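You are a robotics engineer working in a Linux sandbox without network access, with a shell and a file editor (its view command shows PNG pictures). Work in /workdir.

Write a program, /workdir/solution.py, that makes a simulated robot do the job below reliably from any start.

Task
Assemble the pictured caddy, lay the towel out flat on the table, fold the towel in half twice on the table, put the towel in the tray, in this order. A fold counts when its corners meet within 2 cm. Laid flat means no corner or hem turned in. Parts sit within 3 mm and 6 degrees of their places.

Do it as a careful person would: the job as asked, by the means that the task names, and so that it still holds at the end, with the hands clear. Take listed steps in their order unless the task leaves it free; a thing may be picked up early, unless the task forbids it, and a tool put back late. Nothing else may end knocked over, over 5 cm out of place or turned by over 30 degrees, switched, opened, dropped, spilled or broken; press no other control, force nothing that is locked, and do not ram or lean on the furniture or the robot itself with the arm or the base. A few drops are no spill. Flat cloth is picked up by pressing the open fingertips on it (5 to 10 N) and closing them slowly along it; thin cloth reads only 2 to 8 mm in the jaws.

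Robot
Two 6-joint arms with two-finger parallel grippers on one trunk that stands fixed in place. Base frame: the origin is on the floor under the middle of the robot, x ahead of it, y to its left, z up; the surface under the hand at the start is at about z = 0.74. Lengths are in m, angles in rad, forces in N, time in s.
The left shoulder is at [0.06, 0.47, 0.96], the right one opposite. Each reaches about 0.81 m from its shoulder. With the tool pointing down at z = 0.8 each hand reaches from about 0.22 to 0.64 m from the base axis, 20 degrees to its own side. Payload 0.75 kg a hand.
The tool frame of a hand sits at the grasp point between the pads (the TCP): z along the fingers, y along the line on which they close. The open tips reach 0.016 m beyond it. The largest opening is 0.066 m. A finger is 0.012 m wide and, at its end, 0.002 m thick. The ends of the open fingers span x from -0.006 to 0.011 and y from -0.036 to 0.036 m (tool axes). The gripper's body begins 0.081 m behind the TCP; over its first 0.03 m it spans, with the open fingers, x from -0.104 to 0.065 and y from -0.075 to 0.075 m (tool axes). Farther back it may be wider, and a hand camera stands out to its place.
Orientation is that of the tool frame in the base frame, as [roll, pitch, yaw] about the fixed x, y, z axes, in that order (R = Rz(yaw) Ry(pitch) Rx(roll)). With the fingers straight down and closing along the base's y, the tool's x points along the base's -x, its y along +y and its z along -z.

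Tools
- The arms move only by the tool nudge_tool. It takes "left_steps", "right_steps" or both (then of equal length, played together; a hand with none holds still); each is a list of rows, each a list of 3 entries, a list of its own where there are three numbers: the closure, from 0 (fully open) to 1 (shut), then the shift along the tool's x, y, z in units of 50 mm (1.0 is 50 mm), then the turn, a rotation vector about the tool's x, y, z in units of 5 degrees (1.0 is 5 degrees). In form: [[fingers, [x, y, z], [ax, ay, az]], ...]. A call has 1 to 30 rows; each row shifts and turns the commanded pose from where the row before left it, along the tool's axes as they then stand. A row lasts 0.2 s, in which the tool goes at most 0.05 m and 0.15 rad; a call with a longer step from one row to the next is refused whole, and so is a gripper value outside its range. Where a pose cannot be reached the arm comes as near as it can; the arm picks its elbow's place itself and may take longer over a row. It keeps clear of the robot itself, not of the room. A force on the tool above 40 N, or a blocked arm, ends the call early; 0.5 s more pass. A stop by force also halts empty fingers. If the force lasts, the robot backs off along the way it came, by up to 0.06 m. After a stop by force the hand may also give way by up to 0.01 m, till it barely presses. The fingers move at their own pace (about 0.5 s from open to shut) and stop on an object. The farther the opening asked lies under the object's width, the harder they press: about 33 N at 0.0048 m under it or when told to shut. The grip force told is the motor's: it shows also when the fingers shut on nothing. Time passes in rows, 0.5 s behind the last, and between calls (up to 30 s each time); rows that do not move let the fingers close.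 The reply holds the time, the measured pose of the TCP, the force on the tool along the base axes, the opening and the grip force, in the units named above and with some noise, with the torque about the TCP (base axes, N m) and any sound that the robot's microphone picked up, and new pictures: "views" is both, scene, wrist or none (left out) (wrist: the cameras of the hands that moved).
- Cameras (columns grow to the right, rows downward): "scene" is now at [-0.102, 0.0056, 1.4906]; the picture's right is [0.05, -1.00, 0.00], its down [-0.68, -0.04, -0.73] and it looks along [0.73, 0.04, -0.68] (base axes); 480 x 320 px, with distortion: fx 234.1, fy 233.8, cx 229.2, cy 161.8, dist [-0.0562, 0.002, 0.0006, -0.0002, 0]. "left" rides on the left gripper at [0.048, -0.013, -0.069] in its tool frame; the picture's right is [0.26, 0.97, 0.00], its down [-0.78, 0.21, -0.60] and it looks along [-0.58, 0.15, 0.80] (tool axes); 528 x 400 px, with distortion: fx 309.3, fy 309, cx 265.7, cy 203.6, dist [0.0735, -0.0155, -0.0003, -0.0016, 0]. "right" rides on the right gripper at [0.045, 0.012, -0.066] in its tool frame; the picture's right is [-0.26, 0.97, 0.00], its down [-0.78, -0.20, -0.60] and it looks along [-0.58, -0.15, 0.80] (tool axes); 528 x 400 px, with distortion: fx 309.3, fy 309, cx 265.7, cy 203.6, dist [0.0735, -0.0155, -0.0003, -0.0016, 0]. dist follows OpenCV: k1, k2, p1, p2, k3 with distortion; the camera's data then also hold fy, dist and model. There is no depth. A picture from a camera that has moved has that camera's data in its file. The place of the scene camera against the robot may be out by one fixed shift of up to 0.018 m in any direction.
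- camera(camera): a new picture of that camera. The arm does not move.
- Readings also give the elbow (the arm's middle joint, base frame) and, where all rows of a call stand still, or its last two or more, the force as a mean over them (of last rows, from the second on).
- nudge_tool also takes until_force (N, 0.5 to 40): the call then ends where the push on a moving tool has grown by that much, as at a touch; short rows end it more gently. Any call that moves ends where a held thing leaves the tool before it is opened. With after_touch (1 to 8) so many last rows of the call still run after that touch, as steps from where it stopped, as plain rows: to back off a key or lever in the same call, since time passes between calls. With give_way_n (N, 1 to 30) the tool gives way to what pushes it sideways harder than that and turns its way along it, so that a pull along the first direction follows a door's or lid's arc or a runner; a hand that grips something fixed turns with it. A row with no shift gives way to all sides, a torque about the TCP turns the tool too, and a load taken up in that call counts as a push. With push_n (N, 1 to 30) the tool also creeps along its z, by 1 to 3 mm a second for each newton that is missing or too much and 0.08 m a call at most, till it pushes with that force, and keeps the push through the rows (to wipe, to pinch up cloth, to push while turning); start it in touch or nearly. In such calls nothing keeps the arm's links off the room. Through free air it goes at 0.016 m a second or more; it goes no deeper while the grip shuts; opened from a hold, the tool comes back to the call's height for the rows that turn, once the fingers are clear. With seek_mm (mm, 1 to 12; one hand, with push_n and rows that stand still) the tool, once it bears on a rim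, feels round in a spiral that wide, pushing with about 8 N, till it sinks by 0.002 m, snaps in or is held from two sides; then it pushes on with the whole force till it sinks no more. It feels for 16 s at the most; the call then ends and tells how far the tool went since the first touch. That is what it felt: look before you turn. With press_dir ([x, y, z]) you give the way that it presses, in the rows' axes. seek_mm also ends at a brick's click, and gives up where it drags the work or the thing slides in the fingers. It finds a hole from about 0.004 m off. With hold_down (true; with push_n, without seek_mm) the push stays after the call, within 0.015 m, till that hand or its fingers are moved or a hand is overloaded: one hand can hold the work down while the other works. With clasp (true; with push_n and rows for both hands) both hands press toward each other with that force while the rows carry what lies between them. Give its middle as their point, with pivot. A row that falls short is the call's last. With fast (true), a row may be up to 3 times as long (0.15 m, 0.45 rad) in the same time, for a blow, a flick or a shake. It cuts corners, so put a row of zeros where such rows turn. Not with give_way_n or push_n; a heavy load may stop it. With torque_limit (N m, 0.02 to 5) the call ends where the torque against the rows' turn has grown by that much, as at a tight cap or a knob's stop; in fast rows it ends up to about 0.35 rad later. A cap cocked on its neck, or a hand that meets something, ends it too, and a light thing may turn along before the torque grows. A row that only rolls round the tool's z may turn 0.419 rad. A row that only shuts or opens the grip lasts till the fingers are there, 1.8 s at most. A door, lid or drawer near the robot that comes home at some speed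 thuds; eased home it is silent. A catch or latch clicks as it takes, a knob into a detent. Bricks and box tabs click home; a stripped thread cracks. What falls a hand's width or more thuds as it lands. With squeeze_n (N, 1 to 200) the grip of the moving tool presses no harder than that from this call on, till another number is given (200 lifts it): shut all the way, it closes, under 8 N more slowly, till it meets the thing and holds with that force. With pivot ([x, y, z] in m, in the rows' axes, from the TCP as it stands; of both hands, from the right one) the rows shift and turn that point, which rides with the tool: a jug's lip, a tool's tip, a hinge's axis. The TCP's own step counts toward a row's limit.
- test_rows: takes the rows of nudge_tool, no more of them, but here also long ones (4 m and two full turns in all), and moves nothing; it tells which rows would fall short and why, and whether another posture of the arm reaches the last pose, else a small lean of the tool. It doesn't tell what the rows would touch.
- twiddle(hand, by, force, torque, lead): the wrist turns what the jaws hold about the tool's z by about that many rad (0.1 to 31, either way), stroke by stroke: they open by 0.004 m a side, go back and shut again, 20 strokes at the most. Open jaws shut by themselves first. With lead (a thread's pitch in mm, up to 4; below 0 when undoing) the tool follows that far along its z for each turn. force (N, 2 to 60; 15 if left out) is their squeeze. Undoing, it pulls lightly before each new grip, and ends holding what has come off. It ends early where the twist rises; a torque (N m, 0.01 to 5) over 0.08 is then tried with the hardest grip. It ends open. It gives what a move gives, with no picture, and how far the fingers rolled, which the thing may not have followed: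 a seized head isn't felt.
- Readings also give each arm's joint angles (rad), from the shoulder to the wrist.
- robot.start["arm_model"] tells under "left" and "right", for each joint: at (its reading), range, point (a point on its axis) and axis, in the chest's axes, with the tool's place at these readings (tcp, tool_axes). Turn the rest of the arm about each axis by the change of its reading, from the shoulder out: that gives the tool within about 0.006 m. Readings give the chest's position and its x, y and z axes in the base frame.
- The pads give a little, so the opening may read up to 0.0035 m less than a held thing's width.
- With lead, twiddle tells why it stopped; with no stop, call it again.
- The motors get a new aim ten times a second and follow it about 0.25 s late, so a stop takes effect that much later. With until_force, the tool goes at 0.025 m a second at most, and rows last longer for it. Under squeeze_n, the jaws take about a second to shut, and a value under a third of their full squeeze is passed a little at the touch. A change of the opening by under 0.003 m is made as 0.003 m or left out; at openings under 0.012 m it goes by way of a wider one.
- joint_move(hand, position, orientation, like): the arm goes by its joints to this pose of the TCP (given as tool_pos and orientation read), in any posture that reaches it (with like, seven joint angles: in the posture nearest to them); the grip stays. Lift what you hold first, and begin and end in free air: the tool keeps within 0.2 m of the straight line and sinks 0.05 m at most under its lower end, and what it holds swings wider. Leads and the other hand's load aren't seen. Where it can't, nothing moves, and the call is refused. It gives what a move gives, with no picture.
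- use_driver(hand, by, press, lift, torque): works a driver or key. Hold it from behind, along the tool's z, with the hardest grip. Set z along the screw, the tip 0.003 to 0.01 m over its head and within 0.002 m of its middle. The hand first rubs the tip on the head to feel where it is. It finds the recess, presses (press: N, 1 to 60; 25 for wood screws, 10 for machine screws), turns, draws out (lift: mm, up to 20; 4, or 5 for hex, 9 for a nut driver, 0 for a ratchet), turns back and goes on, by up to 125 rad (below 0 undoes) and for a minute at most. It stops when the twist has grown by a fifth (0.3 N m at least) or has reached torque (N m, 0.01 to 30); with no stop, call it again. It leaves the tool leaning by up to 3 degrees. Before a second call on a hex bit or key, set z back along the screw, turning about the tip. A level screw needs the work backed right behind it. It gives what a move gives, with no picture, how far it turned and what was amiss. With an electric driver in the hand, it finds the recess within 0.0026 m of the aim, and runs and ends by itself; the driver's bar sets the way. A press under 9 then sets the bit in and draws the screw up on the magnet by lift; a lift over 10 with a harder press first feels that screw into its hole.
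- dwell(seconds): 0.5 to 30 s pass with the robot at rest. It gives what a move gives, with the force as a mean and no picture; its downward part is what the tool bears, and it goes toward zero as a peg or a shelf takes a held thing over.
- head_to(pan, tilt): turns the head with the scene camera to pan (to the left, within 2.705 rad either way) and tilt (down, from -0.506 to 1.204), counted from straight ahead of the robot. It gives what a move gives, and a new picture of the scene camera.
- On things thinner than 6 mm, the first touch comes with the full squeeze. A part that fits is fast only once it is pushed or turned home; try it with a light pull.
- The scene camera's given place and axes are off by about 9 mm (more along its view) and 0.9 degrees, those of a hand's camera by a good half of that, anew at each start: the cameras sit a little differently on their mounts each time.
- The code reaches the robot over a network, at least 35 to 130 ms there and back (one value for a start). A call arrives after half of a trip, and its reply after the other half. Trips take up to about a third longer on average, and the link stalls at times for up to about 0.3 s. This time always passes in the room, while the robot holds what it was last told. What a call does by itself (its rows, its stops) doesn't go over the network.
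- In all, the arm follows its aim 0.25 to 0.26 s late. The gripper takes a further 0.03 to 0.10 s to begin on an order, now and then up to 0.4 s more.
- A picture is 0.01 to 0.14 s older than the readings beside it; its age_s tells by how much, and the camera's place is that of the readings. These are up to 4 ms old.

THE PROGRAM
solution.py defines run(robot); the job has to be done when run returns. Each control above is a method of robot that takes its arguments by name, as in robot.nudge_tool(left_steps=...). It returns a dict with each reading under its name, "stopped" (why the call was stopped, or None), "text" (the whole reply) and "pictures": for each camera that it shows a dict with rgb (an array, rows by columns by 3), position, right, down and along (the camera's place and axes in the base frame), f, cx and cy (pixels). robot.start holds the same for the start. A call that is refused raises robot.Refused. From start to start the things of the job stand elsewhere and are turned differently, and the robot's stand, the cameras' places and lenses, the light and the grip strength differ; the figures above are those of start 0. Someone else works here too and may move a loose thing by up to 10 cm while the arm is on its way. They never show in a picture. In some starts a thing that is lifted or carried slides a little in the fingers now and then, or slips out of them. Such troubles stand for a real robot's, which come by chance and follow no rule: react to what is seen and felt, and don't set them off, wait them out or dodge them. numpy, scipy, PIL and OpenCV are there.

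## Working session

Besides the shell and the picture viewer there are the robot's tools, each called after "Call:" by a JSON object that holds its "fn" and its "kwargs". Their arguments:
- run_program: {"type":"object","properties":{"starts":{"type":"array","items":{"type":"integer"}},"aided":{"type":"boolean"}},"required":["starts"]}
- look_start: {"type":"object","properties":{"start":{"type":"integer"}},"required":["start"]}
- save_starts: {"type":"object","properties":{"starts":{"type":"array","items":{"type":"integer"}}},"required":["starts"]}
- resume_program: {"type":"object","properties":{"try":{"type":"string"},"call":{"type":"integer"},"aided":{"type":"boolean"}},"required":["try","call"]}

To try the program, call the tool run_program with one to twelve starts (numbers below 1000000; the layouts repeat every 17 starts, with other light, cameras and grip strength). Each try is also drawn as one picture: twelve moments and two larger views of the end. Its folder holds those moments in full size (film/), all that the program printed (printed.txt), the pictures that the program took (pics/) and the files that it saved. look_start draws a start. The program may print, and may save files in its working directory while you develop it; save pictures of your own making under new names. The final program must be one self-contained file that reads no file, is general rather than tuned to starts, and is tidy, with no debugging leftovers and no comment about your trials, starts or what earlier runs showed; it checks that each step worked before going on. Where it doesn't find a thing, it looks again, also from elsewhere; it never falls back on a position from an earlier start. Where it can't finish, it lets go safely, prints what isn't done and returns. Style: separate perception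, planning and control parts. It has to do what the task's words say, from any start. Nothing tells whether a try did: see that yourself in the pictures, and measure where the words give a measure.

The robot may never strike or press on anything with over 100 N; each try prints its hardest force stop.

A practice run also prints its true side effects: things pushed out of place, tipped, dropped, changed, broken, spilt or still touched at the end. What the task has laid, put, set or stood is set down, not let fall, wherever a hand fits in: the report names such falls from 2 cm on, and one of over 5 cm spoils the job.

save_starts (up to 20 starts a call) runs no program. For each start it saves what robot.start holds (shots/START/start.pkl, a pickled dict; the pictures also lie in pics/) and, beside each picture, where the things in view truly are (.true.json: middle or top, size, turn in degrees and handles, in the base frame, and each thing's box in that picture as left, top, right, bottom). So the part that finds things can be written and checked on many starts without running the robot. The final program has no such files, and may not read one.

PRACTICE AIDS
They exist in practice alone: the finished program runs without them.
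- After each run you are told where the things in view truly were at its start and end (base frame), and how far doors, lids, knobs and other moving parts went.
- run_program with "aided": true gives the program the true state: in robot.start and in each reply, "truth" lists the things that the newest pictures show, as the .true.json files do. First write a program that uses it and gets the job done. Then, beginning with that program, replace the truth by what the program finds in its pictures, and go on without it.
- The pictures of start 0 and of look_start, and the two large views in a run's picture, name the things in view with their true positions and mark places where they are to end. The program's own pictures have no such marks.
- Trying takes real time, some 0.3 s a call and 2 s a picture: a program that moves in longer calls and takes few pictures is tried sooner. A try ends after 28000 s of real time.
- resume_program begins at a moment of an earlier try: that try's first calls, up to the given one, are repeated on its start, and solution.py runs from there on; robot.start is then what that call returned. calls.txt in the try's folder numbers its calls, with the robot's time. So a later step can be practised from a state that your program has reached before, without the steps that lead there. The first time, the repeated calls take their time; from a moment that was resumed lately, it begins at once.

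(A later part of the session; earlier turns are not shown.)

```bash
cd /workdir && cat src/00_head.py src/10_geometry.py src/24_cloth.py
```

```text
"""Assemble the sink caddy, lay the towel flat, fold it twice and put it in the tray.

The program has five parts: geometry, perception, planning, control and the task itself.
All poses are 4 x 4 matrices in the base frame; lengths are in m, angles in rad.
"""
import collections
import contextlib
import itertools

import cv2
import numpy as np
from scipy.ndimage import gaussian_filter1d, minimum_filter1d
from scipy.spatial.transform import Rotation

TABLE = 0.74        # height of the table top
FINGER_TIP = 0.016  # from the TCP to the ends of the fingers
OPENING = 0.066     # largest opening of a gripper
UP = np.array([0.0, 0.0, 1.0])


class Failure(Exception):
    """A step of the job did not work."""


class Stopped(Failure):
    """A move ended early."""
# ======================================================================================
# Geometry: poses and the kinematics of the arms
# ======================================================================================

def unit(vector):
    vector = np.asarray(vector, float)
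    return vector / np.maximum(np.linalg.norm(vector, axis=-1, keepdims=True), 1e-12)


def length(vector):
    return float(np.linalg.norm(vector))


def wrap(angle, period=2 * np.pi):
    return (angle + period / 2) % period - period / 2


def heading(angle):
    return np.array([np.cos(angle), np.sin(angle), 0.0])


def bearing(vector):
    return float(np.arctan2(vector[1], vector[0]))


def point(xy, z):
    return np.array([xy[0], xy[1], z], float)


def rot_y(angle):
    c, s = np.cos(angle), np.sin(angle)
    return np.array([[c, 0, s], [0, 1, 0], [-s, 0, c]])


def rot_z(angle):
    c, s = np.cos(angle), np.sin(angle)
    return np.array([[c, -s, 0], [s, c, 0], [0, 0, 1]])


def turn(vector):
    return cv2.Rodrigues(np.array(vector, float))[0]


def turn_vector(rotation):
    return cv2.Rodrigues(np.ascontiguousarray(rotation))[0].ravel()


def pose(rotation=np.eye(3), position=(0, 0, 0)):
    matrix = np.eye(4)
    matrix[:3, :3], matrix[:3, 3] = rotation, position
    return matrix


def small_pose(values):
    """The pose for a rotation vector followed by a shift."""
    return pose(turn(values[:3]), values[3:])


def inverse(frame):
    return pose(frame[:3, :3].T, -frame[:3, :3].T @ frame[:3, 3])


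def apply(frame, points):
    return np.asarray(points, float) @ frame[:3, :3].T + frame[:3, 3]


def shifted(frame, shift):
    return pose(frame[:3, :3], frame[:3, 3] + shift)


def separation(a, b):
    """Distance and angle between two poses."""
    return length(a[:3, 3] - b[:3, 3]), length(turn_vector(a[:3, :3].T @ b[:3, :3]))


def blend(a, b, share):
    rotation = a[:3, :3] @ turn(share * turn_vector(a[:3, :3].T @ b[:3, :3]))
    return pose(rotation, a[:3, 3] + share * (b[:3, 3] - a[:3, 3]))


def pointing_down(yaw, lean=0.0, toward=0.0):
    """Tool rotation with the fingers down, closing across the heading `yaw`; the fingers are
    then tipped by `lean` to point toward the heading `toward`."""
    return turn(lean * heading(toward - np.pi / 2)) @ rot_z(yaw) @ np.diag([-1.0, 1.0, -1.0])


UPPER_ARM = np.array([0.06, 0.0, 0.3])
FOREARM = 0.3
WRIST_TO_TCP = 0.1997
JOINT_LOW = np.array([-3.0, -1.78, 0.06, -2.95, -1.78, -2.98])
JOINT_HIGH = np.array([3.0, 1.19, 3.07, 2.95, 2.16, 2.98])
FULL_STRETCH = 0.602  # longest distance from shoulder to wrist that is used


def links(joints):
    """Rotations of the upper arm, forearm and tool; places of the elbow, wrist and TCP."""
    upper = rot_z(joints[0]) @ rot_y(joints[1])
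    fore = upper @ rot_y(joints[2])
    tool = fore @ rot_z(joints[3]) @ rot_y(joints[4]) @ rot_z(joints[5])
    elbow = upper @ UPPER_ARM
    wrist = elbow + FOREARM * fore[:, 2]
    return (upper, fore, tool), (elbow, wrist, wrist + WRIST_TO_TCP * tool[:, 2])


def forward(joints):
    """The tool's pose, seen from the shoulder."""
    rotations, places = links(joints)
    return pose(rotations[2], places[2])


def backward(tool, near=None, stretch=FULL_STRETCH):
    """Joint angles for a tool pose seen from the shoulder, or None if it is too far."""
    wrist = tool[:3, 3] - WRIST_TO_TCP * tool[:3, 2]
    span, upper = length(wrist), length(UPPER_ARM)
    if not 0.12 < span < stretch:
        return None
    waist, slope = bearing(wrist), np.arccos(wrist[2] / span)
    shoulder = (slope - np.arccos((upper**2 + span**2 - FOREARM**2) / (2 * upper * span))
                - np.arctan2(UPPER_ARM[0], UPPER_ARM[2]))
    fore = slope + np.arccos((FOREARM**2 + span**2 - upper**2) / (2 * FOREARM * span))
    m = (rot_z(waist) @ rot_y(fore)).T @ tool[:3, :3]
    joints = np.array([waist, shoulder, fore - shoulder, np.arctan2(m[1, 2], m[0, 2]),
                       np.arccos(np.clip(m[2, 2], -1, 1)), np.arctan2(m[2, 1], -m[2, 0])])
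    if near is None:
        return joints
    flipped = joints * [1, 1, 1, 1, -1, 1] + [0, 0, 0, np.pi, 0, np.pi]
    return near + min((wrap(q - near) for q in (joints, flipped)), key=length)


def joint_axes(joints):
    """Each joint's axis and a point on it, seen from the shoulder."""
    (upper, fore, tool), (elbow, wrist, _) = links(joints)
    axes = [UP, upper[:, 1], upper[:, 1], fore[:, 2], (fore @ rot_z(joints[3]))[:, 1], tool[:, 2]]
    return np.array(axes), np.array([np.zeros(3), np.zeros(3), elbow, wrist, wrist, wrist])


class Unknown:
    """Some numbers that are estimated from pictures, expected within `spread` of zero."""

    def __init__(self, *spread):
        self.spread = np.array(spread, float)
        self.value = np.zeros(len(spread))


class ArmModel:
    """Where an arm's tool and camera truly are for given readings of its joints."""

    def __init__(self, side):
        self.shoulder = pose(position=(0.06, 0.47 if side == "left" else -0.47, 0.96))
        self.offsets = Unknown(0.01, 0.04, 0.04, 0.08, 0.05, 0.05)
        self.stand = Unknown(0.02, 0.02, 0.02, 0.006, 0.006, 0.012)
        self.mount = Unknown(0.01, 0.01, 0.008, 0.006, 0.006, 0.012)
        self.unknowns = [self.offsets, self.stand, self.mount]
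        self.floor = lambda places: TABLE + 0.04  # the heights above which the gripper's body has to stay

    def base(self):
        return self.shoulder @ small_pose(self.stand.value)

    def tool(self, joints):
        return self.base() @ forward(joints + self.offsets.value)

    def solve(self, tool, near=None):
        """Joint readings that bring the tool to this pose, or None if there are none."""
        offsets = self.offsets.value
        joints = backward(inverse(self.base()) @ tool, None if near is None else near + offsets)
        if joints is None:
            return None
        joints = joints - offsets
        usable = ((joints > JOINT_LOW) & (joints < JOINT_HIGH)).all()
        return joints if usable and length(links(joints)[1][1]) < FULL_STRETCH else None
# ======================================================================================
# Perception: the towel
# ======================================================================================

CLOTH = TABLE + 0.002  # height of flat cloth
TOWEL_LENGTH, TOWEL_WIDTH = 0.468, 0.33


def clothness(view):
    """0 on the wood, 1 on the towel, whose red and white checks are both bluer than the wood."""
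    return np.clip(view.tones[..., 1] / WHITE[1], 0, 1)


def redness(view):
    """Above 0 on the towel's red checks."""
    return np.minimum(view.tones[..., 0] + 0.035, -0.12 - view.tones[..., 1])


def fit_line(points):
    """A point on the best line through the points, its direction and their scatter round it."""
    middle = points.mean(0)
    _, spread, axes = np.linalg.svd(points - middle, full_matrices=False)
    return middle, axes[0] * np.sign(axes[0] @ (points[-1] - points[0])), spread[1] / np.sqrt(len(points))


def crossing(first, second):
    """Where two lines, each a point and a direction, meet."""
    steps = np.linalg.lstsq(np.column_stack([first[1], -second[1]]), second[0] - first[0], rcond=None)[0]
    return first[0] + steps[0] * first[1]


class Tip:
    """A point of the towel's outline, with the heading from it into the cloth."""

    def __init__(self, contour, index, reach):
        sides = [contour[(index + way * np.arange(reach // 6, reach)) % len(contour)] for way in (1, -1)]
        lines = [fit_line(side) for side in sides]
        self.place = contour[index]
        self.bluntness = length(crossing(*lines) - self.place)
        if self.bluntness < 0.006:
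            self.place = crossing(*lines)
        self.inward = bearing(lines[0][1] + lines[1][1])
        self.angle = float(np.arccos(np.clip(lines[0][1] @ lines[1][1], -1, 1)))
        self.roughness = max(line[2] for line in lines)

    def inside(self, depth):
        return self.place + depth * heading(self.inward)[:2]


class Outline:
    """The towel's outline on a chart of the table, as far as the views show it."""

    STEP = 0.001  # distance between the points of the contour

    def __init__(self, views, chart, table):
        """`table` tells which places lie on the table, and at which of them it is bare."""
        share, count = chart.merge(views, [clothness(view) for view in views], CLOTH, least=True)
        self.red = chart.merge(views, [redness(view) for view in views], CLOTH)[0]
        top = table.covers(chart.xy)
        self.chart, self.known = chart, (count > 0) & table.bare(chart.xy)
        checks = shrunk(self.red > 0, 1) & top
        red = grown(checks, round(0.054 / chart.cell))
        beyond_sheen = grown(shrunk(share > 0.78, round(0.002 / chart.cell)), round(0.006 / chart.cell))
        cloth = np.where(self.known, red, shrunk(red, round(0.05 / chart.cell))) & top & beyond_sheen & (share > 0.5)
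        cloth |= grown(checks, 1) & grown(cloth, round(0.012 / chart.cell)) & top
        found, labels = cv2.connectedComponents(np.uint8(cloth))
        red_areas = np.bincount(labels[self.red > 0], minlength=found + 1)[1:] * chart.cell**2
        if red_areas.max() < 0.0001:
            raise Failure("the towel is not in view")
        self.mask = labels == 1 + red_areas.argmax()
        border = max(cv2.findContours(np.uint8(self.mask), cv2.RETR_EXTERNAL, cv2.CHAIN_APPROX_NONE)[0], key=len)
        border = gaussian_filter1d(np.float32(chart.places(border[:, 0])), 1.0, axis=0, mode="wrap")
        self.area = cv2.contourArea(border)
        closed = np.vstack([border, border[:1]])
        run = np.r_[0, np.cumsum(np.linalg.norm(np.diff(closed, axis=0), axis=1))]
        self.contour = np.stack([np.interp(np.arange(0, run[-1], self.STEP), run, c) for c in closed.T], -1)
        self.sure = lookup(shrunk(np.pad(self.known, 1), 2)[1:-1, 1:-1], chart.cells(self.contour))

    def tip_at(self, index, reach=0.035):
        return Tip(self.contour, index, round(reach / self.STEP))

    def tips(self, reach=0.035, widest=2.2):
        """The points at which the outline turns outward through less than the angle `widest`."""
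        count, steps = len(self.contour), round(reach / self.STEP)
        ahead, behind = (unit(np.roll(self.contour, way * steps * 2 // 3, 0) - self.contour) for way in (-1, 1))
        angles = np.arccos(np.clip((ahead * behind).sum(1), -1, 1))
        convex = lookup(self.mask, self.chart.cells(self.contour + unit(ahead + behind) * reach / 4))
        angles[~convex] = np.pi
        sharpest = angles == minimum_filter1d(angles, steps, mode="wrap")
        sure = minimum_filter1d(self.sure, steps, mode="wrap")
        return [self.tip_at(i, reach) for i in range(count) if sharpest[i] and sure[i] and angles[i] < widest]

    def tip_toward(self, outward, near=None, within=0.06):
        """The point of the outline that lies farthest along a heading, of those near a place."""
        usable = np.ones(len(self.contour), bool)
        if near is not None:
            usable = self.sure & (np.linalg.norm(self.contour - near[:2], axis=1) < within)
        if not usable.any():
            raise Failure("the towel is not where it was seen")
        return self.tip_at(np.where(usable, self.contour @ heading(outward)[:2], -np.inf).argmax(), 0.04)

    def border(self, inner, inward):
        """Where the line through a place with the heading `inward` comes onto the cloth."""
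        places = inner[:2] + np.arange(0.02, -0.07, -self.STEP / 2)[:, None] * heading(inward)[:2]
        covered = np.flatnonzero(lookup(self.mask, self.chart.cells(places)))
        return places[covered[-1]] if len(covered) else inner[:2]

    def edge(self, middle, outward, half_length, within=0.035):
        """The straight edge that faces `outward` and passes near `middle`, fitted over
        `half_length` to either side."""
        ahead, across = heading(outward)[:2], heading(outward + np.pi / 2)[:2]
        offsets = self.contour - middle[:2]
        close, points = np.abs(offsets @ ahead) < within, []
        for station in np.arange(-half_length, half_length, 0.003):
            column = np.flatnonzero(close & (np.abs(offsets @ across - station) < 0.0015))
            if len(column) and self.sure[index := column[(offsets[column] @ ahead).argmax()]]:
                points.append(self.contour[index])
        if len(points) < 8:
            raise Failure("an edge of the towel is hidden")
        return fit_edge(np.array(points))

    def corner(self, near, outward, sideways):
        """Where the two edges that face these headings would meet if the corner lay quite flat."""
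        first, second = heading(outward)[:2], heading(sideways)[:2]
        tip = self.tip_toward(bearing(first + second), near).place
        with contextlib.suppress(Failure):
            corner = crossing(self.edge(tip - 0.05 * second, outward, 0.03), self.edge(tip - 0.045 * first, sideways, 0.025))
            if length(corner - tip) < 0.025:
                return corner
        return tip

    def far_corners(self, guesses, yaw):
        """The left and right end of the edge that faces a heading; one of them may be hidden."""
        ahead, width = heading(yaw)[:2], length(guesses[0] - guesses[1])
        edge = self.edge(guesses.mean(0), yaw, width / 2 - 0.02, 0.05)
        leftward, found = edge[1] * np.sign(edge[1] @ (guesses[0] - guesses[1])), []
        for side, guess in zip((1, -1), guesses):
            with contextlib.suppress(Failure):
                below = crossing(edge, (guess, ahead)) - 0.04 * ahead
                beside, _, _ = self.edge(below, yaw + side * np.pi / 2, 0.028, 0.05)
                end = edge[0] + (beside - edge[0]) @ leftward * leftward
                found.append(end - side * leftward * width / 2)
        if not found:
            raise Failure("the towel's far corners are hidden")
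        return np.mean(found, 0) + np.outer([1, -1], leftward) * width / 2

    def stripes(self, region, angle):
        """How clearly the checks in a region run along and across a heading."""
        inner = np.float32(shrunk(self.mask, 3))
        red = self.red - cv2.GaussianBlur(self.red * inner, (0, 0), 10) / (cv2.GaussianBlur(inner, (0, 0), 10) + 1e-3)
        region, energy = np.float32(region) * inner, 0.0
        for way in (angle, angle + np.pi / 2):
            kernel, step = np.zeros((35, 35), np.float32), np.round(17 * heading(way)[1::-1]).astype(int)
            cv2.line(kernel, 17 - step, 17 + step, 1)
            along, share = (cv2.filter2D(image, -1, kernel / kernel.sum()) for image in (red * region, region))
            energy += (along[share > 0.9]**2).sum() / ((share > 0.9).sum() + 1)
        return energy


def fit_edge(points):
    """The line through most of the points."""
    line = fit_line(points)
    for _ in range(3):
        distances = np.abs((points - line[0]) @ [line[1][1], -line[1][0]])
        line = fit_line(points[distances <= max(np.percentile(distances, 70), 0.002)])
    return line


class Sheet:
    """The towel seen as a quadrangle. Its corners are in the order near left, near right, far
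    right, far left; `flaw` is the farthest that the outline lies from the quadrangle's sides."""

    def __init__(self, outline):
        contour = outline.contour
        box = cv2.boxPoints(cv2.minAreaRect(np.float32(contour))).astype(float)
        box = np.array(sorted(box, key=lambda corner: (bearing(corner - box.mean(0)) - np.pi / 2) % (2 * np.pi)))
        sides = unit(np.roll(box, -1, 0) - box)
        self.tips = [outline.tip_toward(bearing(outward)) for outward in np.roll(sides, 1, 0) - sides]
        self.corners = np.array([outline.corner(tip.place, bearing(before), bearing(-after))
                                 for tip, before, after in zip(self.tips, np.roll(sides, 1, 0), sides)])
        self.sides = np.linalg.norm(np.roll(self.corners, -1, 0) - self.corners, axis=1)
        self.yaw = bearing(self.corners[[0, 3]].mean(0) - self.corners[[1, 2]].mean(0)) - np.pi / 2
        polygon = np.float32(self.corners * 1000)
        self.flaw = max(abs(cv2.pointPolygonTest(polygon, tuple(p * 1000), True)) for p in contour[::4]) / 1000
        self.outline = outline


class Hem:
    """The near side of a towel that is spread out somehow: its left and right corner, and how far
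    it strays from a straight line between them."""

    def __init__(self, outline, yaw):
        self.tips = [outline.tip_toward(yaw + side * 2.4) for side in (1, -1)]
        self.corners = np.array([tip.place for tip in self.tips])
        self.length = length(self.corners[0] - self.corners[1])
        across = unit(self.corners[0] - self.corners[1])
        stations, depths = ((outline.contour - self.corners[1]) @ way for way in (across, [across[1], -across[0]]))
        samples = np.arange(0.015, max(self.length - 0.01, 0.06), 0.01)
        edge = [depths.min(where=np.abs(stations - station) < 0.005, initial=0.5) for station in samples]
        self.waviness = float(np.ptp(edge - np.polyval(np.polyfit(samples, edge, 2), samples)))

    @property
    def neat(self):
        return (abs(self.length - TOWEL_LENGTH) < 0.03 and self.waviness < 0.0085
                and all(abs(tip.angle - np.pi / 2) < 0.45 for tip in self.tips))


def uppermost_peak(outline, left, right):
    """Whether of two peaks of a towel that lies doubled along its diagonal the left one belongs
    to the upper layer: where the layers overlap, the checks then run along its hem."""
    way = np.sign(np.cos(left.inward))
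    hems = left.inward - way * left.angle / 2, right.inward + way * right.angle / 2
    notch = crossing((left.place, heading(hems[0])[:2]), (right.place, heading(hems[1])[:2]))
    offsets = outline.chart.xy - notch
    overlap = ((offsets @ heading(hems[0] + way * np.pi / 2)[:2] > 0) & (offsets @ heading(hems[1] - way * np.pi / 2)[:2] > 0)
               & (np.linalg.norm(offsets, axis=2) < 0.16))
    return outline.stripes(overlap, hems[0]) > outline.stripes(overlap, hems[1])
```

```bash
cd /workdir && cat src/30_planning.py src/32_lane.py src/42_cloth.py src/50_task.py
```

```text
# ======================================================================================
# Planning: postures from which to look and to grasp
# ======================================================================================

def resting_posture(side):
    """Folded back over the arm's own stand, out of the scene camera's view of the work."""
    return np.array([0.45 if side == "left" else -0.6, -0.75, 1.85, 0.0, 1.75, 0.0])


def gaze(eye_in_tool, eye, target, roll):
    """A tool pose whose camera stands at `eye` and shows the target in the part of its picture
    that the fingers leave free. With roll 0 the fingers close across the base's x axis."""
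    sight = unit(eye_in_tool[:3, :3] @ [0.0, -0.33, 1.0])
    start = pointing_down(roll)
    wanted = unit(np.asarray(target) - eye)
    axis = np.cross(start @ sight, wanted)
    rotation = turn(unit(axis) * np.arctan2(length(axis), start @ sight @ wanted)) @ start
    return pose(rotation, eye - rotation @ eye_in_tool[:3, 3])


def clear_of_stand(joints):
    """Whether the fingers and the gripper keep their distance from the plate and the post under the shoulder."""
    x, y, z = apply(forward(joints), [[0, 0, -0.01], [-0.02, 0, -0.125]]).T
    plate = np.hypot(np.maximum(x - 0.067, 0), np.maximum(z + 0.177, 0))
    post = np.hypot(np.maximum(np.hypot(x, y) - 0.04, 0), np.maximum(z + 0.08, 0))
    return (np.minimum(plate, post) > [0.122, 0.157]).all()


def overhead_postures(model, eye_in_tool, target, height):
    """Two postures, rolled as far apart as is easy, that look straight down at a target."""
    postures = [model.solve(gaze(eye_in_tool, point(target, height), target, roll)) for roll in np.arange(-3, 3, 0.2)]
    postures = sorted((joints for joints in postures if comfortable(joints) and abs(joints[5]) < 1.7), key=lambda joints: joints[5])
    if not postures:
        raise Failure("no posture from which to look down")
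    return [postures[0], postures[-1]]


def comfortable(joints):
    """Whether a posture exists and keeps the wrist away from its singular and end positions."""
    return (joints is not None and joints[4] > 0.3 and abs(joints[3]) < 1.5 and abs(joints[5]) < 2.7
            and (joints[2] < 1.7 or clear_of_stand(joints)))


def survey_postures(model, eye_in_tool, targets, low, high, count):
    """Postures, as different as can be, that look at the targets from within a box."""
    random = np.random.default_rng(0)
    found = []
    for attempt in range(1500):
        which = attempt % len(targets)
        eye = random.uniform(low, high)
        sight = targets[which] - eye
        tool = gaze(eye_in_tool, eye, targets[which], random.uniform(-2.4, 2.4))
        joints = model.solve(tool)
        steep = -sight[2] > 0.6 * length(sight)
        if comfortable(joints) and abs(joints[5]) < 1.7 and steep and tool[2, 2] < -0.5:
            found.append((which, joints))
    chosen = []
    for turn_number in range(count):
        options = [q for which, q in found if which == turn_number % len(targets)] or [q for _, q in found]
        if not options:
            raise Failure("no posture from which to look")
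        weights = np.array([1.5, 1.5, 1.5, 1.0, 1.0, 0.6])
        chosen.append(max(options, key=lambda q: min((length((q - c) * weights) for c in chosen), default=0)))
    return chosen


def shortest_tour(start, postures):
    """The postures in an order that always goes on to the nearest."""
    postures, tour = list(postures), [start]
    while postures:
        tour.append(postures.pop(int(np.argmin([length(q - tour[-1]) for q in postures]))))
    return tour[1:]


FINGER_ENDS = np.array([[-0.003, 0, FINGER_TIP], [0.009, 0, FINGER_TIP]])
HOUSING = np.array([[x, y, z] for x in (-0.104, 0.065) for y in (-0.075, 0.075) for z in (-0.081, -0.111)])


def fingertips(tool):
    """The place between the fingertips, at the height of their lowest end."""
    ends = apply(tool, FINGER_ENDS)
    return point(ends.mean(0), ends[:, 2].min())


def clears(model, tool):
    """Whether the gripper's body stays above what stands on the table."""
    corners = apply(tool, HOUSING)
    return (corners[:, 2] > model.floor(corners)).all()


def stretch(joints):
    return length(links(joints)[1][1])


def upright_yaw(tool):
    """The yaw that the tool has once its fingers are swung straight down."""
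    axis = np.cross(tool[:3, 2], -UP)
    return bearing(-turn(unit(axis) * np.arctan2(length(axis), -tool[2, 2])) @ tool[:3, 0])


def pinch_pose(model, options, z=TABLE, tilt=0.0, sweep=0.0, like=None, least_lean=-0.75):
    """The easiest pose with the fingertips on the level z, for one of the options (cost, place,
    heading from the outer to the inner finger). `tilt` lowers the outer finger, `sweep` is
    the way that the hand goes as it shuts; the yaw stays within a quarter turn of `like`."""
    found = []
    for cost, place, axis in options:
        for yaw, lean in itertools.product((axis + np.pi / 2, axis - np.pi / 2), np.arange(least_lean, 0.96, 0.05)):
            if like is not None and abs(wrap(yaw - like)) > np.pi / 2:
                continue
            tipping = turn(-tilt * heading(axis + np.pi / 2))
            tool = standing(point(place, z), tipping @ pointing_down(yaw, lean, yaw))
            joints, shut = model.solve(tool), standing(point(place, z) + sweep * heading(axis), tipping @ tool[:3, :3])
            if comfortable(joints) and clears(model, tool) and all(
                    comfortable(model.solve(each)) for each in (shifted(tool, 0.04 * UP), shut, shifted(shut, -sweep * heading(axis)))):
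                found.append((cost + abs(lean) + 0.15 * abs(joints[5]) + 12 * max(0, stretch(joints) - 0.57), tool))
    if not found:
        raise Failure("a place on the towel is out of reach")
    return min(found, key=lambda entry: entry[0])[1]


def standing(place, rotation):
    """The tool pose that has the fingertips at a place."""
    return pose(rotation, place - fingertips(pose(rotation)))


def backed_off(model, tool, distance):
    """A posture from which the hand's camera sees the place of the fingertips of a pose."""
    for back in (distance, 0.75 * distance, 0.5 * distance):
        joints = model.solve(tool @ pose(position=(back / 3, 0, -back)))
        if comfortable(joints):
            return joints
    return model.solve(shifted(tool, 0.04 * UP))


def swerves(axis, widest):
    """Headings round a wanted one, each with a cost that grows with its distance from it."""
    return [(2 * abs(swerve), axis + swerve) for swerve in widest * np.linspace(-1, 1, 9)]


def reaching(model, place, rotation, near=None, relaxed=0.585):
    """A posture with the fingertips at a place, for which the tool leans outward from the given
    rotation no more than it takes to keep the wrist within `relaxed` of the shoulder. Near the
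    table the hand also turns its slim side down."""
    outward, posture = bearing(place - model.shoulder[:3, 3]), None
    spare = np.clip(wrap(outward - upright_yaw(pose(rotation))), -0.6, 0.6)
    for lean in np.arange(0, 1.9, 0.02):
        tools = (standing(place, turn(lean * heading(outward - np.pi / 2)) @ rot_z(share * spare) @ rotation)
                 for share in np.linspace(0, 1, 7))
        tool = next((tool for tool in tools if clears(model, tool)), None)
        joints = None if tool is None else model.solve(tool, near)
        if joints is not None and joints[4] > 0.2:
            posture = joints
            if stretch(joints) < relaxed:
                break
    return posture
# ======================================================================================
# Planning: where on the table the towel is worked on
# ======================================================================================

class Lane:
    """The free table left of the tray. Its frame lies on the table's near edge and on the lane's
    right border; places in it are given as (ahead, across, height)."""

    def __init__(self, near_edge, left_edge, tray):
        corner = crossing((near_edge.place[:2], near_edge.pose()[:2, 1]), (left_edge.place[:2], left_edge.pose()[:2, 1]))
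        table = pose(rot_z(near_edge.yaw - np.pi), point(corner, TABLE))
        free = -apply(inverse(table) @ tray.pose(), TRAY.solids[0])[:, 1].max()
        self.width = min(free - 0.03, max(0.49, corner[1] - 0.02))
        self.frame = table @ pose(position=(0, -self.width, 0))
        self.yaw = bearing(self.frame[:3, 0])
        self.chart = Chart((corner[0] - 0.04, corner[1] - 0.95), (corner[0] + 0.7, corner[1] + 0.04), 0.002)

    def at(self, ahead, across, height=0.0):
        return apply(self.frame, [ahead, across, height])

    def local(self, place):
        return apply(inverse(self.frame), point(place, TABLE))[:2]


def wheeling(start, end, steps=4):
    """Pairs of places that lead from one pair to another as if both hands held a rod."""
    start, end = np.array(start), np.array(end)
    arm, angle = (start[0] - start[1]) / 2, wrap(bearing(end[0] - end[1]) - bearing(start[0] - start[1]))
    between = [(1 - share) * start.mean(0) + share * end.mean(0) + np.outer([1, -1], rot_z(share * angle) @ arm)
               for share in np.arange(1, steps) / steps]
    return between + [end]
# ======================================================================================
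# Control: handling cloth
# ======================================================================================

PINCH_FORCE = 7.0
FRICTION_READING = 4.5  # what the joints' friction adds to the reading of a downward push

# How a pinch is made, by the number of layers: the opening, the tilt that brings the outer finger to
# the table, the way that the hand goes as it shuts, and the least that the jaws read with all in them.
Bite = collections.namedtuple("Bite", "opening tilt sweep thinnest")
BITES = {1: Bite(0.03, 0.04, 0.0, 0.001), 2: Bite(0.032, 0.1, 0.024, 0.001), 4: Bite(0.04, 0.16, 0.028, 0.0035)}


def press_down(rig, poses, opening, force=PINCH_FORCE):
    """Sets the fingers of some arms down at their poses, till each bears on the table with a force."""
    motions = []
    for arm, tool in poses.items():
        motion = arm.plan().line(shifted(tool, 0.025 * UP), opening=opening).line(shifted(tool, 0.002 * UP), 0.04)
        motions.append(motion.wait(1, press=force + 3).wait(1))
    for _ in range(4):
        rig.play(*motions)
        missing = {motion.arm: force + FRICTION_READING - motion.arm.read("mean force")[2] for motion in motions}
        motions = [arm.plan().wait(1, press=arm.press + 0.7 * lack).wait(1) for arm, lack in missing.items() if lack > 1.5]
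        if not motions:
            return


def sweeping(arm, tool, opening, press):
    """A motion that shuts the fingers of a tilted hand so that the higher one stays where it presses
    on the cloth, while the lower one sweeps over the table and turns the edge up against it."""
    side, tilt = np.sign(tool[2, 1]), abs(tool[2, 1])
    arm.opening = width = arm.width
    start, motion = arm.tool, arm.plan().wait(1, press=press)
    pivot, axis = apply(start, [0, side * width / 2, FINGER_TIP]), unit(np.cross(side * tool[:3, 1], UP))
    for gap in np.linspace(width, 0, int(width / 0.005) + 2)[1:]:
        more = tilt * opening * (1 / max(gap, opening / 2) - 1 / max(width, opening / 2))
        rotation = turn(more * axis) @ start[:3, :3]
        motion.line(pose(rotation, pivot - rotation @ [0, side * gap / 2, FINGER_TIP]), rows=1, opening=gap)
    return motion


def pinch(rig, poses, layers=1):
    """Presses the open fingers of some arms down astride an edge of the cloth, shuts them slowly
    and eases off. Cloth that slides on the fingers meanwhile ends a call, which is then taken up again."""
    opening, _, sweep, _ = BITES[layers]
    press_down(rig, poses, opening)
    presses = {arm: arm.press for arm in poses}
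    for _ in range(4 if sweep else 0):
        with contextlib.suppress(Stopped):
            if sweeps := [sweeping(arm, tool, opening, presses[arm]) for arm, tool in poses.items() if arm.width > 0.012]:
                rig.play(*sweeps)
            break
    rig.grip(list(poses), 0.0, 1 if sweep else 4)
    lifted = {arm: shifted(arm.tool, 0.012 * UP) for arm in poses}
    for _ in range(2):
        with contextlib.suppress(Stopped):
            return rig.play(*[arm.plan().wait(1, press=0).line(tool, 0.06) for arm, tool in lifted.items()])


def carry(rig, routes, speed=0.15, rotations=None, rows=None, **options):
    """Takes the fingertips of some arms through their routes' places, in step. `rotations` lists
    for an arm the tool's rotation at each place, and `rows` the length of each leg. Fails if cloth
    is lost on the way."""
    motions, holding = [arm.plan() for arm in routes], [arm for arm in routes if arm.holds]
    for leg, places in enumerate(zip(*routes.values())):
        wanted = [rotations[arm][leg] if rotations else pointing_down(upright_yaw(arm.tool)) for arm in routes]
        seconds = max(max(length(place - fingertips(motion.tool)) / speed, motion.turn_to(place, rotation) / 0.7)
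                      for motion, place, rotation in zip(motions, places, wanted))
        for motion, place, rotation in zip(motions, places, wanted):
            motion.carry(place, rows[leg] if rows else int(seconds / ROW_TIME) + 1, rotation)
    views = rig.play(*motions, **options)
    if not all(arm.holds for arm in holding):
        raise Failure("the towel slipped out of the fingers")
    return views


def release(rig, arms, opening=0.03):
    """Opens the fingers and draws them up."""
    rig.grip(arms, opening, 1)
    shift_hands(rig, arms, 0.06 * UP)


def shift_hands(rig, arms, shift, speed=0.15):
    carry(rig, {arm: [arm.tips + shift] for arm in arms}, speed, {arm: [arm.tool[:3, :3]] for arm in arms})


def smooth_out(rig, arms, outward):
    """Lets go of an edge so that the fingers lay down what has stood up between them."""
    rig.grip(arms, 0.014, 1)
    routes = {}
    for arm in arms:
        places = [arm.tips + way * outward + 0.002 * UP for way in (0.025, 0.018, 0.01)]
        routes[arm] = [next((place for place in places if reaching(arm.model, place, arm.tool[:3, :3]) is not None), arm.tips)]
    carry(rig, routes, 0.05, {arm: [arm.tool[:3, :3]] for arm in arms})
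    shift_hands(rig, arms, 0.06 * UP)


def drag(rig, paths, rotations):
    """Slides cloth over what it lies on, with the shut fingers of some arms pressed on it.
    The paths list a place for each row."""
    starts = {arm: arm.model.tool(arm.plan().reach(path[0], rotations[arm])) for arm, path in paths.items()}
    rig.play(*[arm.plan().goto(shifted(tool, 0.05 * UP), opening=0.0) for arm, tool in starts.items()])
    press_down(rig, starts, 0.0, 4.0)
    motions = []
    for arm, path in paths.items():
        motion, sunk = arm.plan(), arm.tips[2] - path[0][2]
        for place in path[1:]:
            joints = reaching(arm.model, place + sunk * UP, rotations[arm], motion.steps[-1][0])
            motion.add([motion.steps[-1][0] if joints is None else joints])
        motions.append(motion.wait(1, press=0))
    rig.play(*motions)
    release(rig, list(paths), 0.0)
    rig.grip(list(paths), OPENING, 1)
# ======================================================================================
# The task: getting to know the robot and the table
# ======================================================================================

def own_places(body, places):
    """Places on the table as seen from a body that stands on it."""
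    return (places[..., :2] - body.place[:2]) @ rot_z(body.yaw)[:2, :2]


class Workplace:
    """What is known about the table, and the means to learn it."""

    def __init__(self, rig):
        self.rig = rig
        self.tray = self.near_edge = self.left_edge = self.leaflet = None
        rig.left.model.floor = rig.right.model.floor = self.floor

    def rest(self, *arms, **changes):
        away = [arm for arm in arms if np.abs(arm.joints - resting_posture(arm.side)).max() > 0.1]
        if away:
            self.rig.play(*[arm.plan().swing(resting_posture(arm.side), 0.3, **changes) for arm in away])

    def covers(self, places):
        """Whether these places lie within the table's edges."""
        near, left = (own_places(edge, places)[..., 0] for edge in (self.near_edge, self.left_edge))
        return (near < -0.004) & (left < -0.007)

    def bare(self, places, margin=0.004):
        """Whether these places lie on the table, and by a margin beside the tray."""
        return self.covers(places) & (np.abs(own_places(self.tray, places)) > TRAY_SIZE[:2] / 2 + margin).any(-1)

    def floor(self, places):
        """The heights that are safely above the table and the tray."""
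        over_tray = (np.abs(own_places(self.tray, places)) < TRAY_SIZE[:2] / 2 + 0.05).all(-1)
        return TABLE + (TRAY_SIZE[2] + 0.004 if over_tray.any() else 0.012)

    def survey(self, arm, targets, low, high, count):
        postures = survey_postures(arm.model, arm.camera.pose(), targets, low, high, count)
        views = [self.rig.play(arm.plan().swing(q), look=True)[0] for q in shortest_tour(arm.joints, postures)]
        self.rest(arm)
        return views

    def calibrate(self):
        """Learns the errors of both arms and all cameras from pictures of the fingers, the tray
        and the table's edges."""
        rig, fingers = self.rig, []
        rig.aim_head()
        for arm in (rig.left, rig.right):
            view = arm.look()
            fingers += [Finger(view, 1), Finger(view, -1)]
            fit([view], fingers[-2:], [40, 30, 20, 12, 6, 4, 3], calibrate=[arm.model.mount])
        self.rest(rig.left, rig.right)
        overview = rig.look()
        tray = spot_tray([overview])
        near, left = spot_table_edges([overview])
        middle, corner = tray.place, np.array([near.place[0] + 0.05, left.place[1] - 0.05, TABLE])
        views = self.survey(rig.left, [middle + [0, 0.03, 0], corner, middle + [-0.08, 0.08, 0]],
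                            (0.22, middle[1] + 0.05, 0.99), (0.6, 0.45, 1.2), 9)
        views += self.survey(rig.right, [middle, middle + [-0.08, -0.25, 0], middle + [-0.05, -0.12, 0]],
                             (0.25, middle[1] - 0.45, 0.99), (0.6, middle[1] + 0.05, 1.2), 9)
        models = rig.left.model, rig.right.model
        unknowns = [unknown for model in models for unknown in model.unknowns]
        fit(views, [tray], [48, 40, 28], calibrate=[u for model in models for u in (model.offsets, model.stand)])
        fit(views, [tray] + fingers, [18, 10, 6], calibrate=unknowns)
        near, left = spot_table_edges(views)
        fit(views, [tray, near, left] + fingers, [14, 9, 6, 4, 3, 2, 2], calibrate=unknowns)
        landmarks = [body.fixed() for body in (tray, near, left)]
        scan([overview], landmarks, rig.camera.mount, 20)
        fit([overview], landmarks, [3, 2, 2], calibrate=[rig.camera.mount])
        self.tray, self.near_edge, self.left_edge = tray, near, left
        self.leaflet = spot_leaflet(overview)
        return views
```

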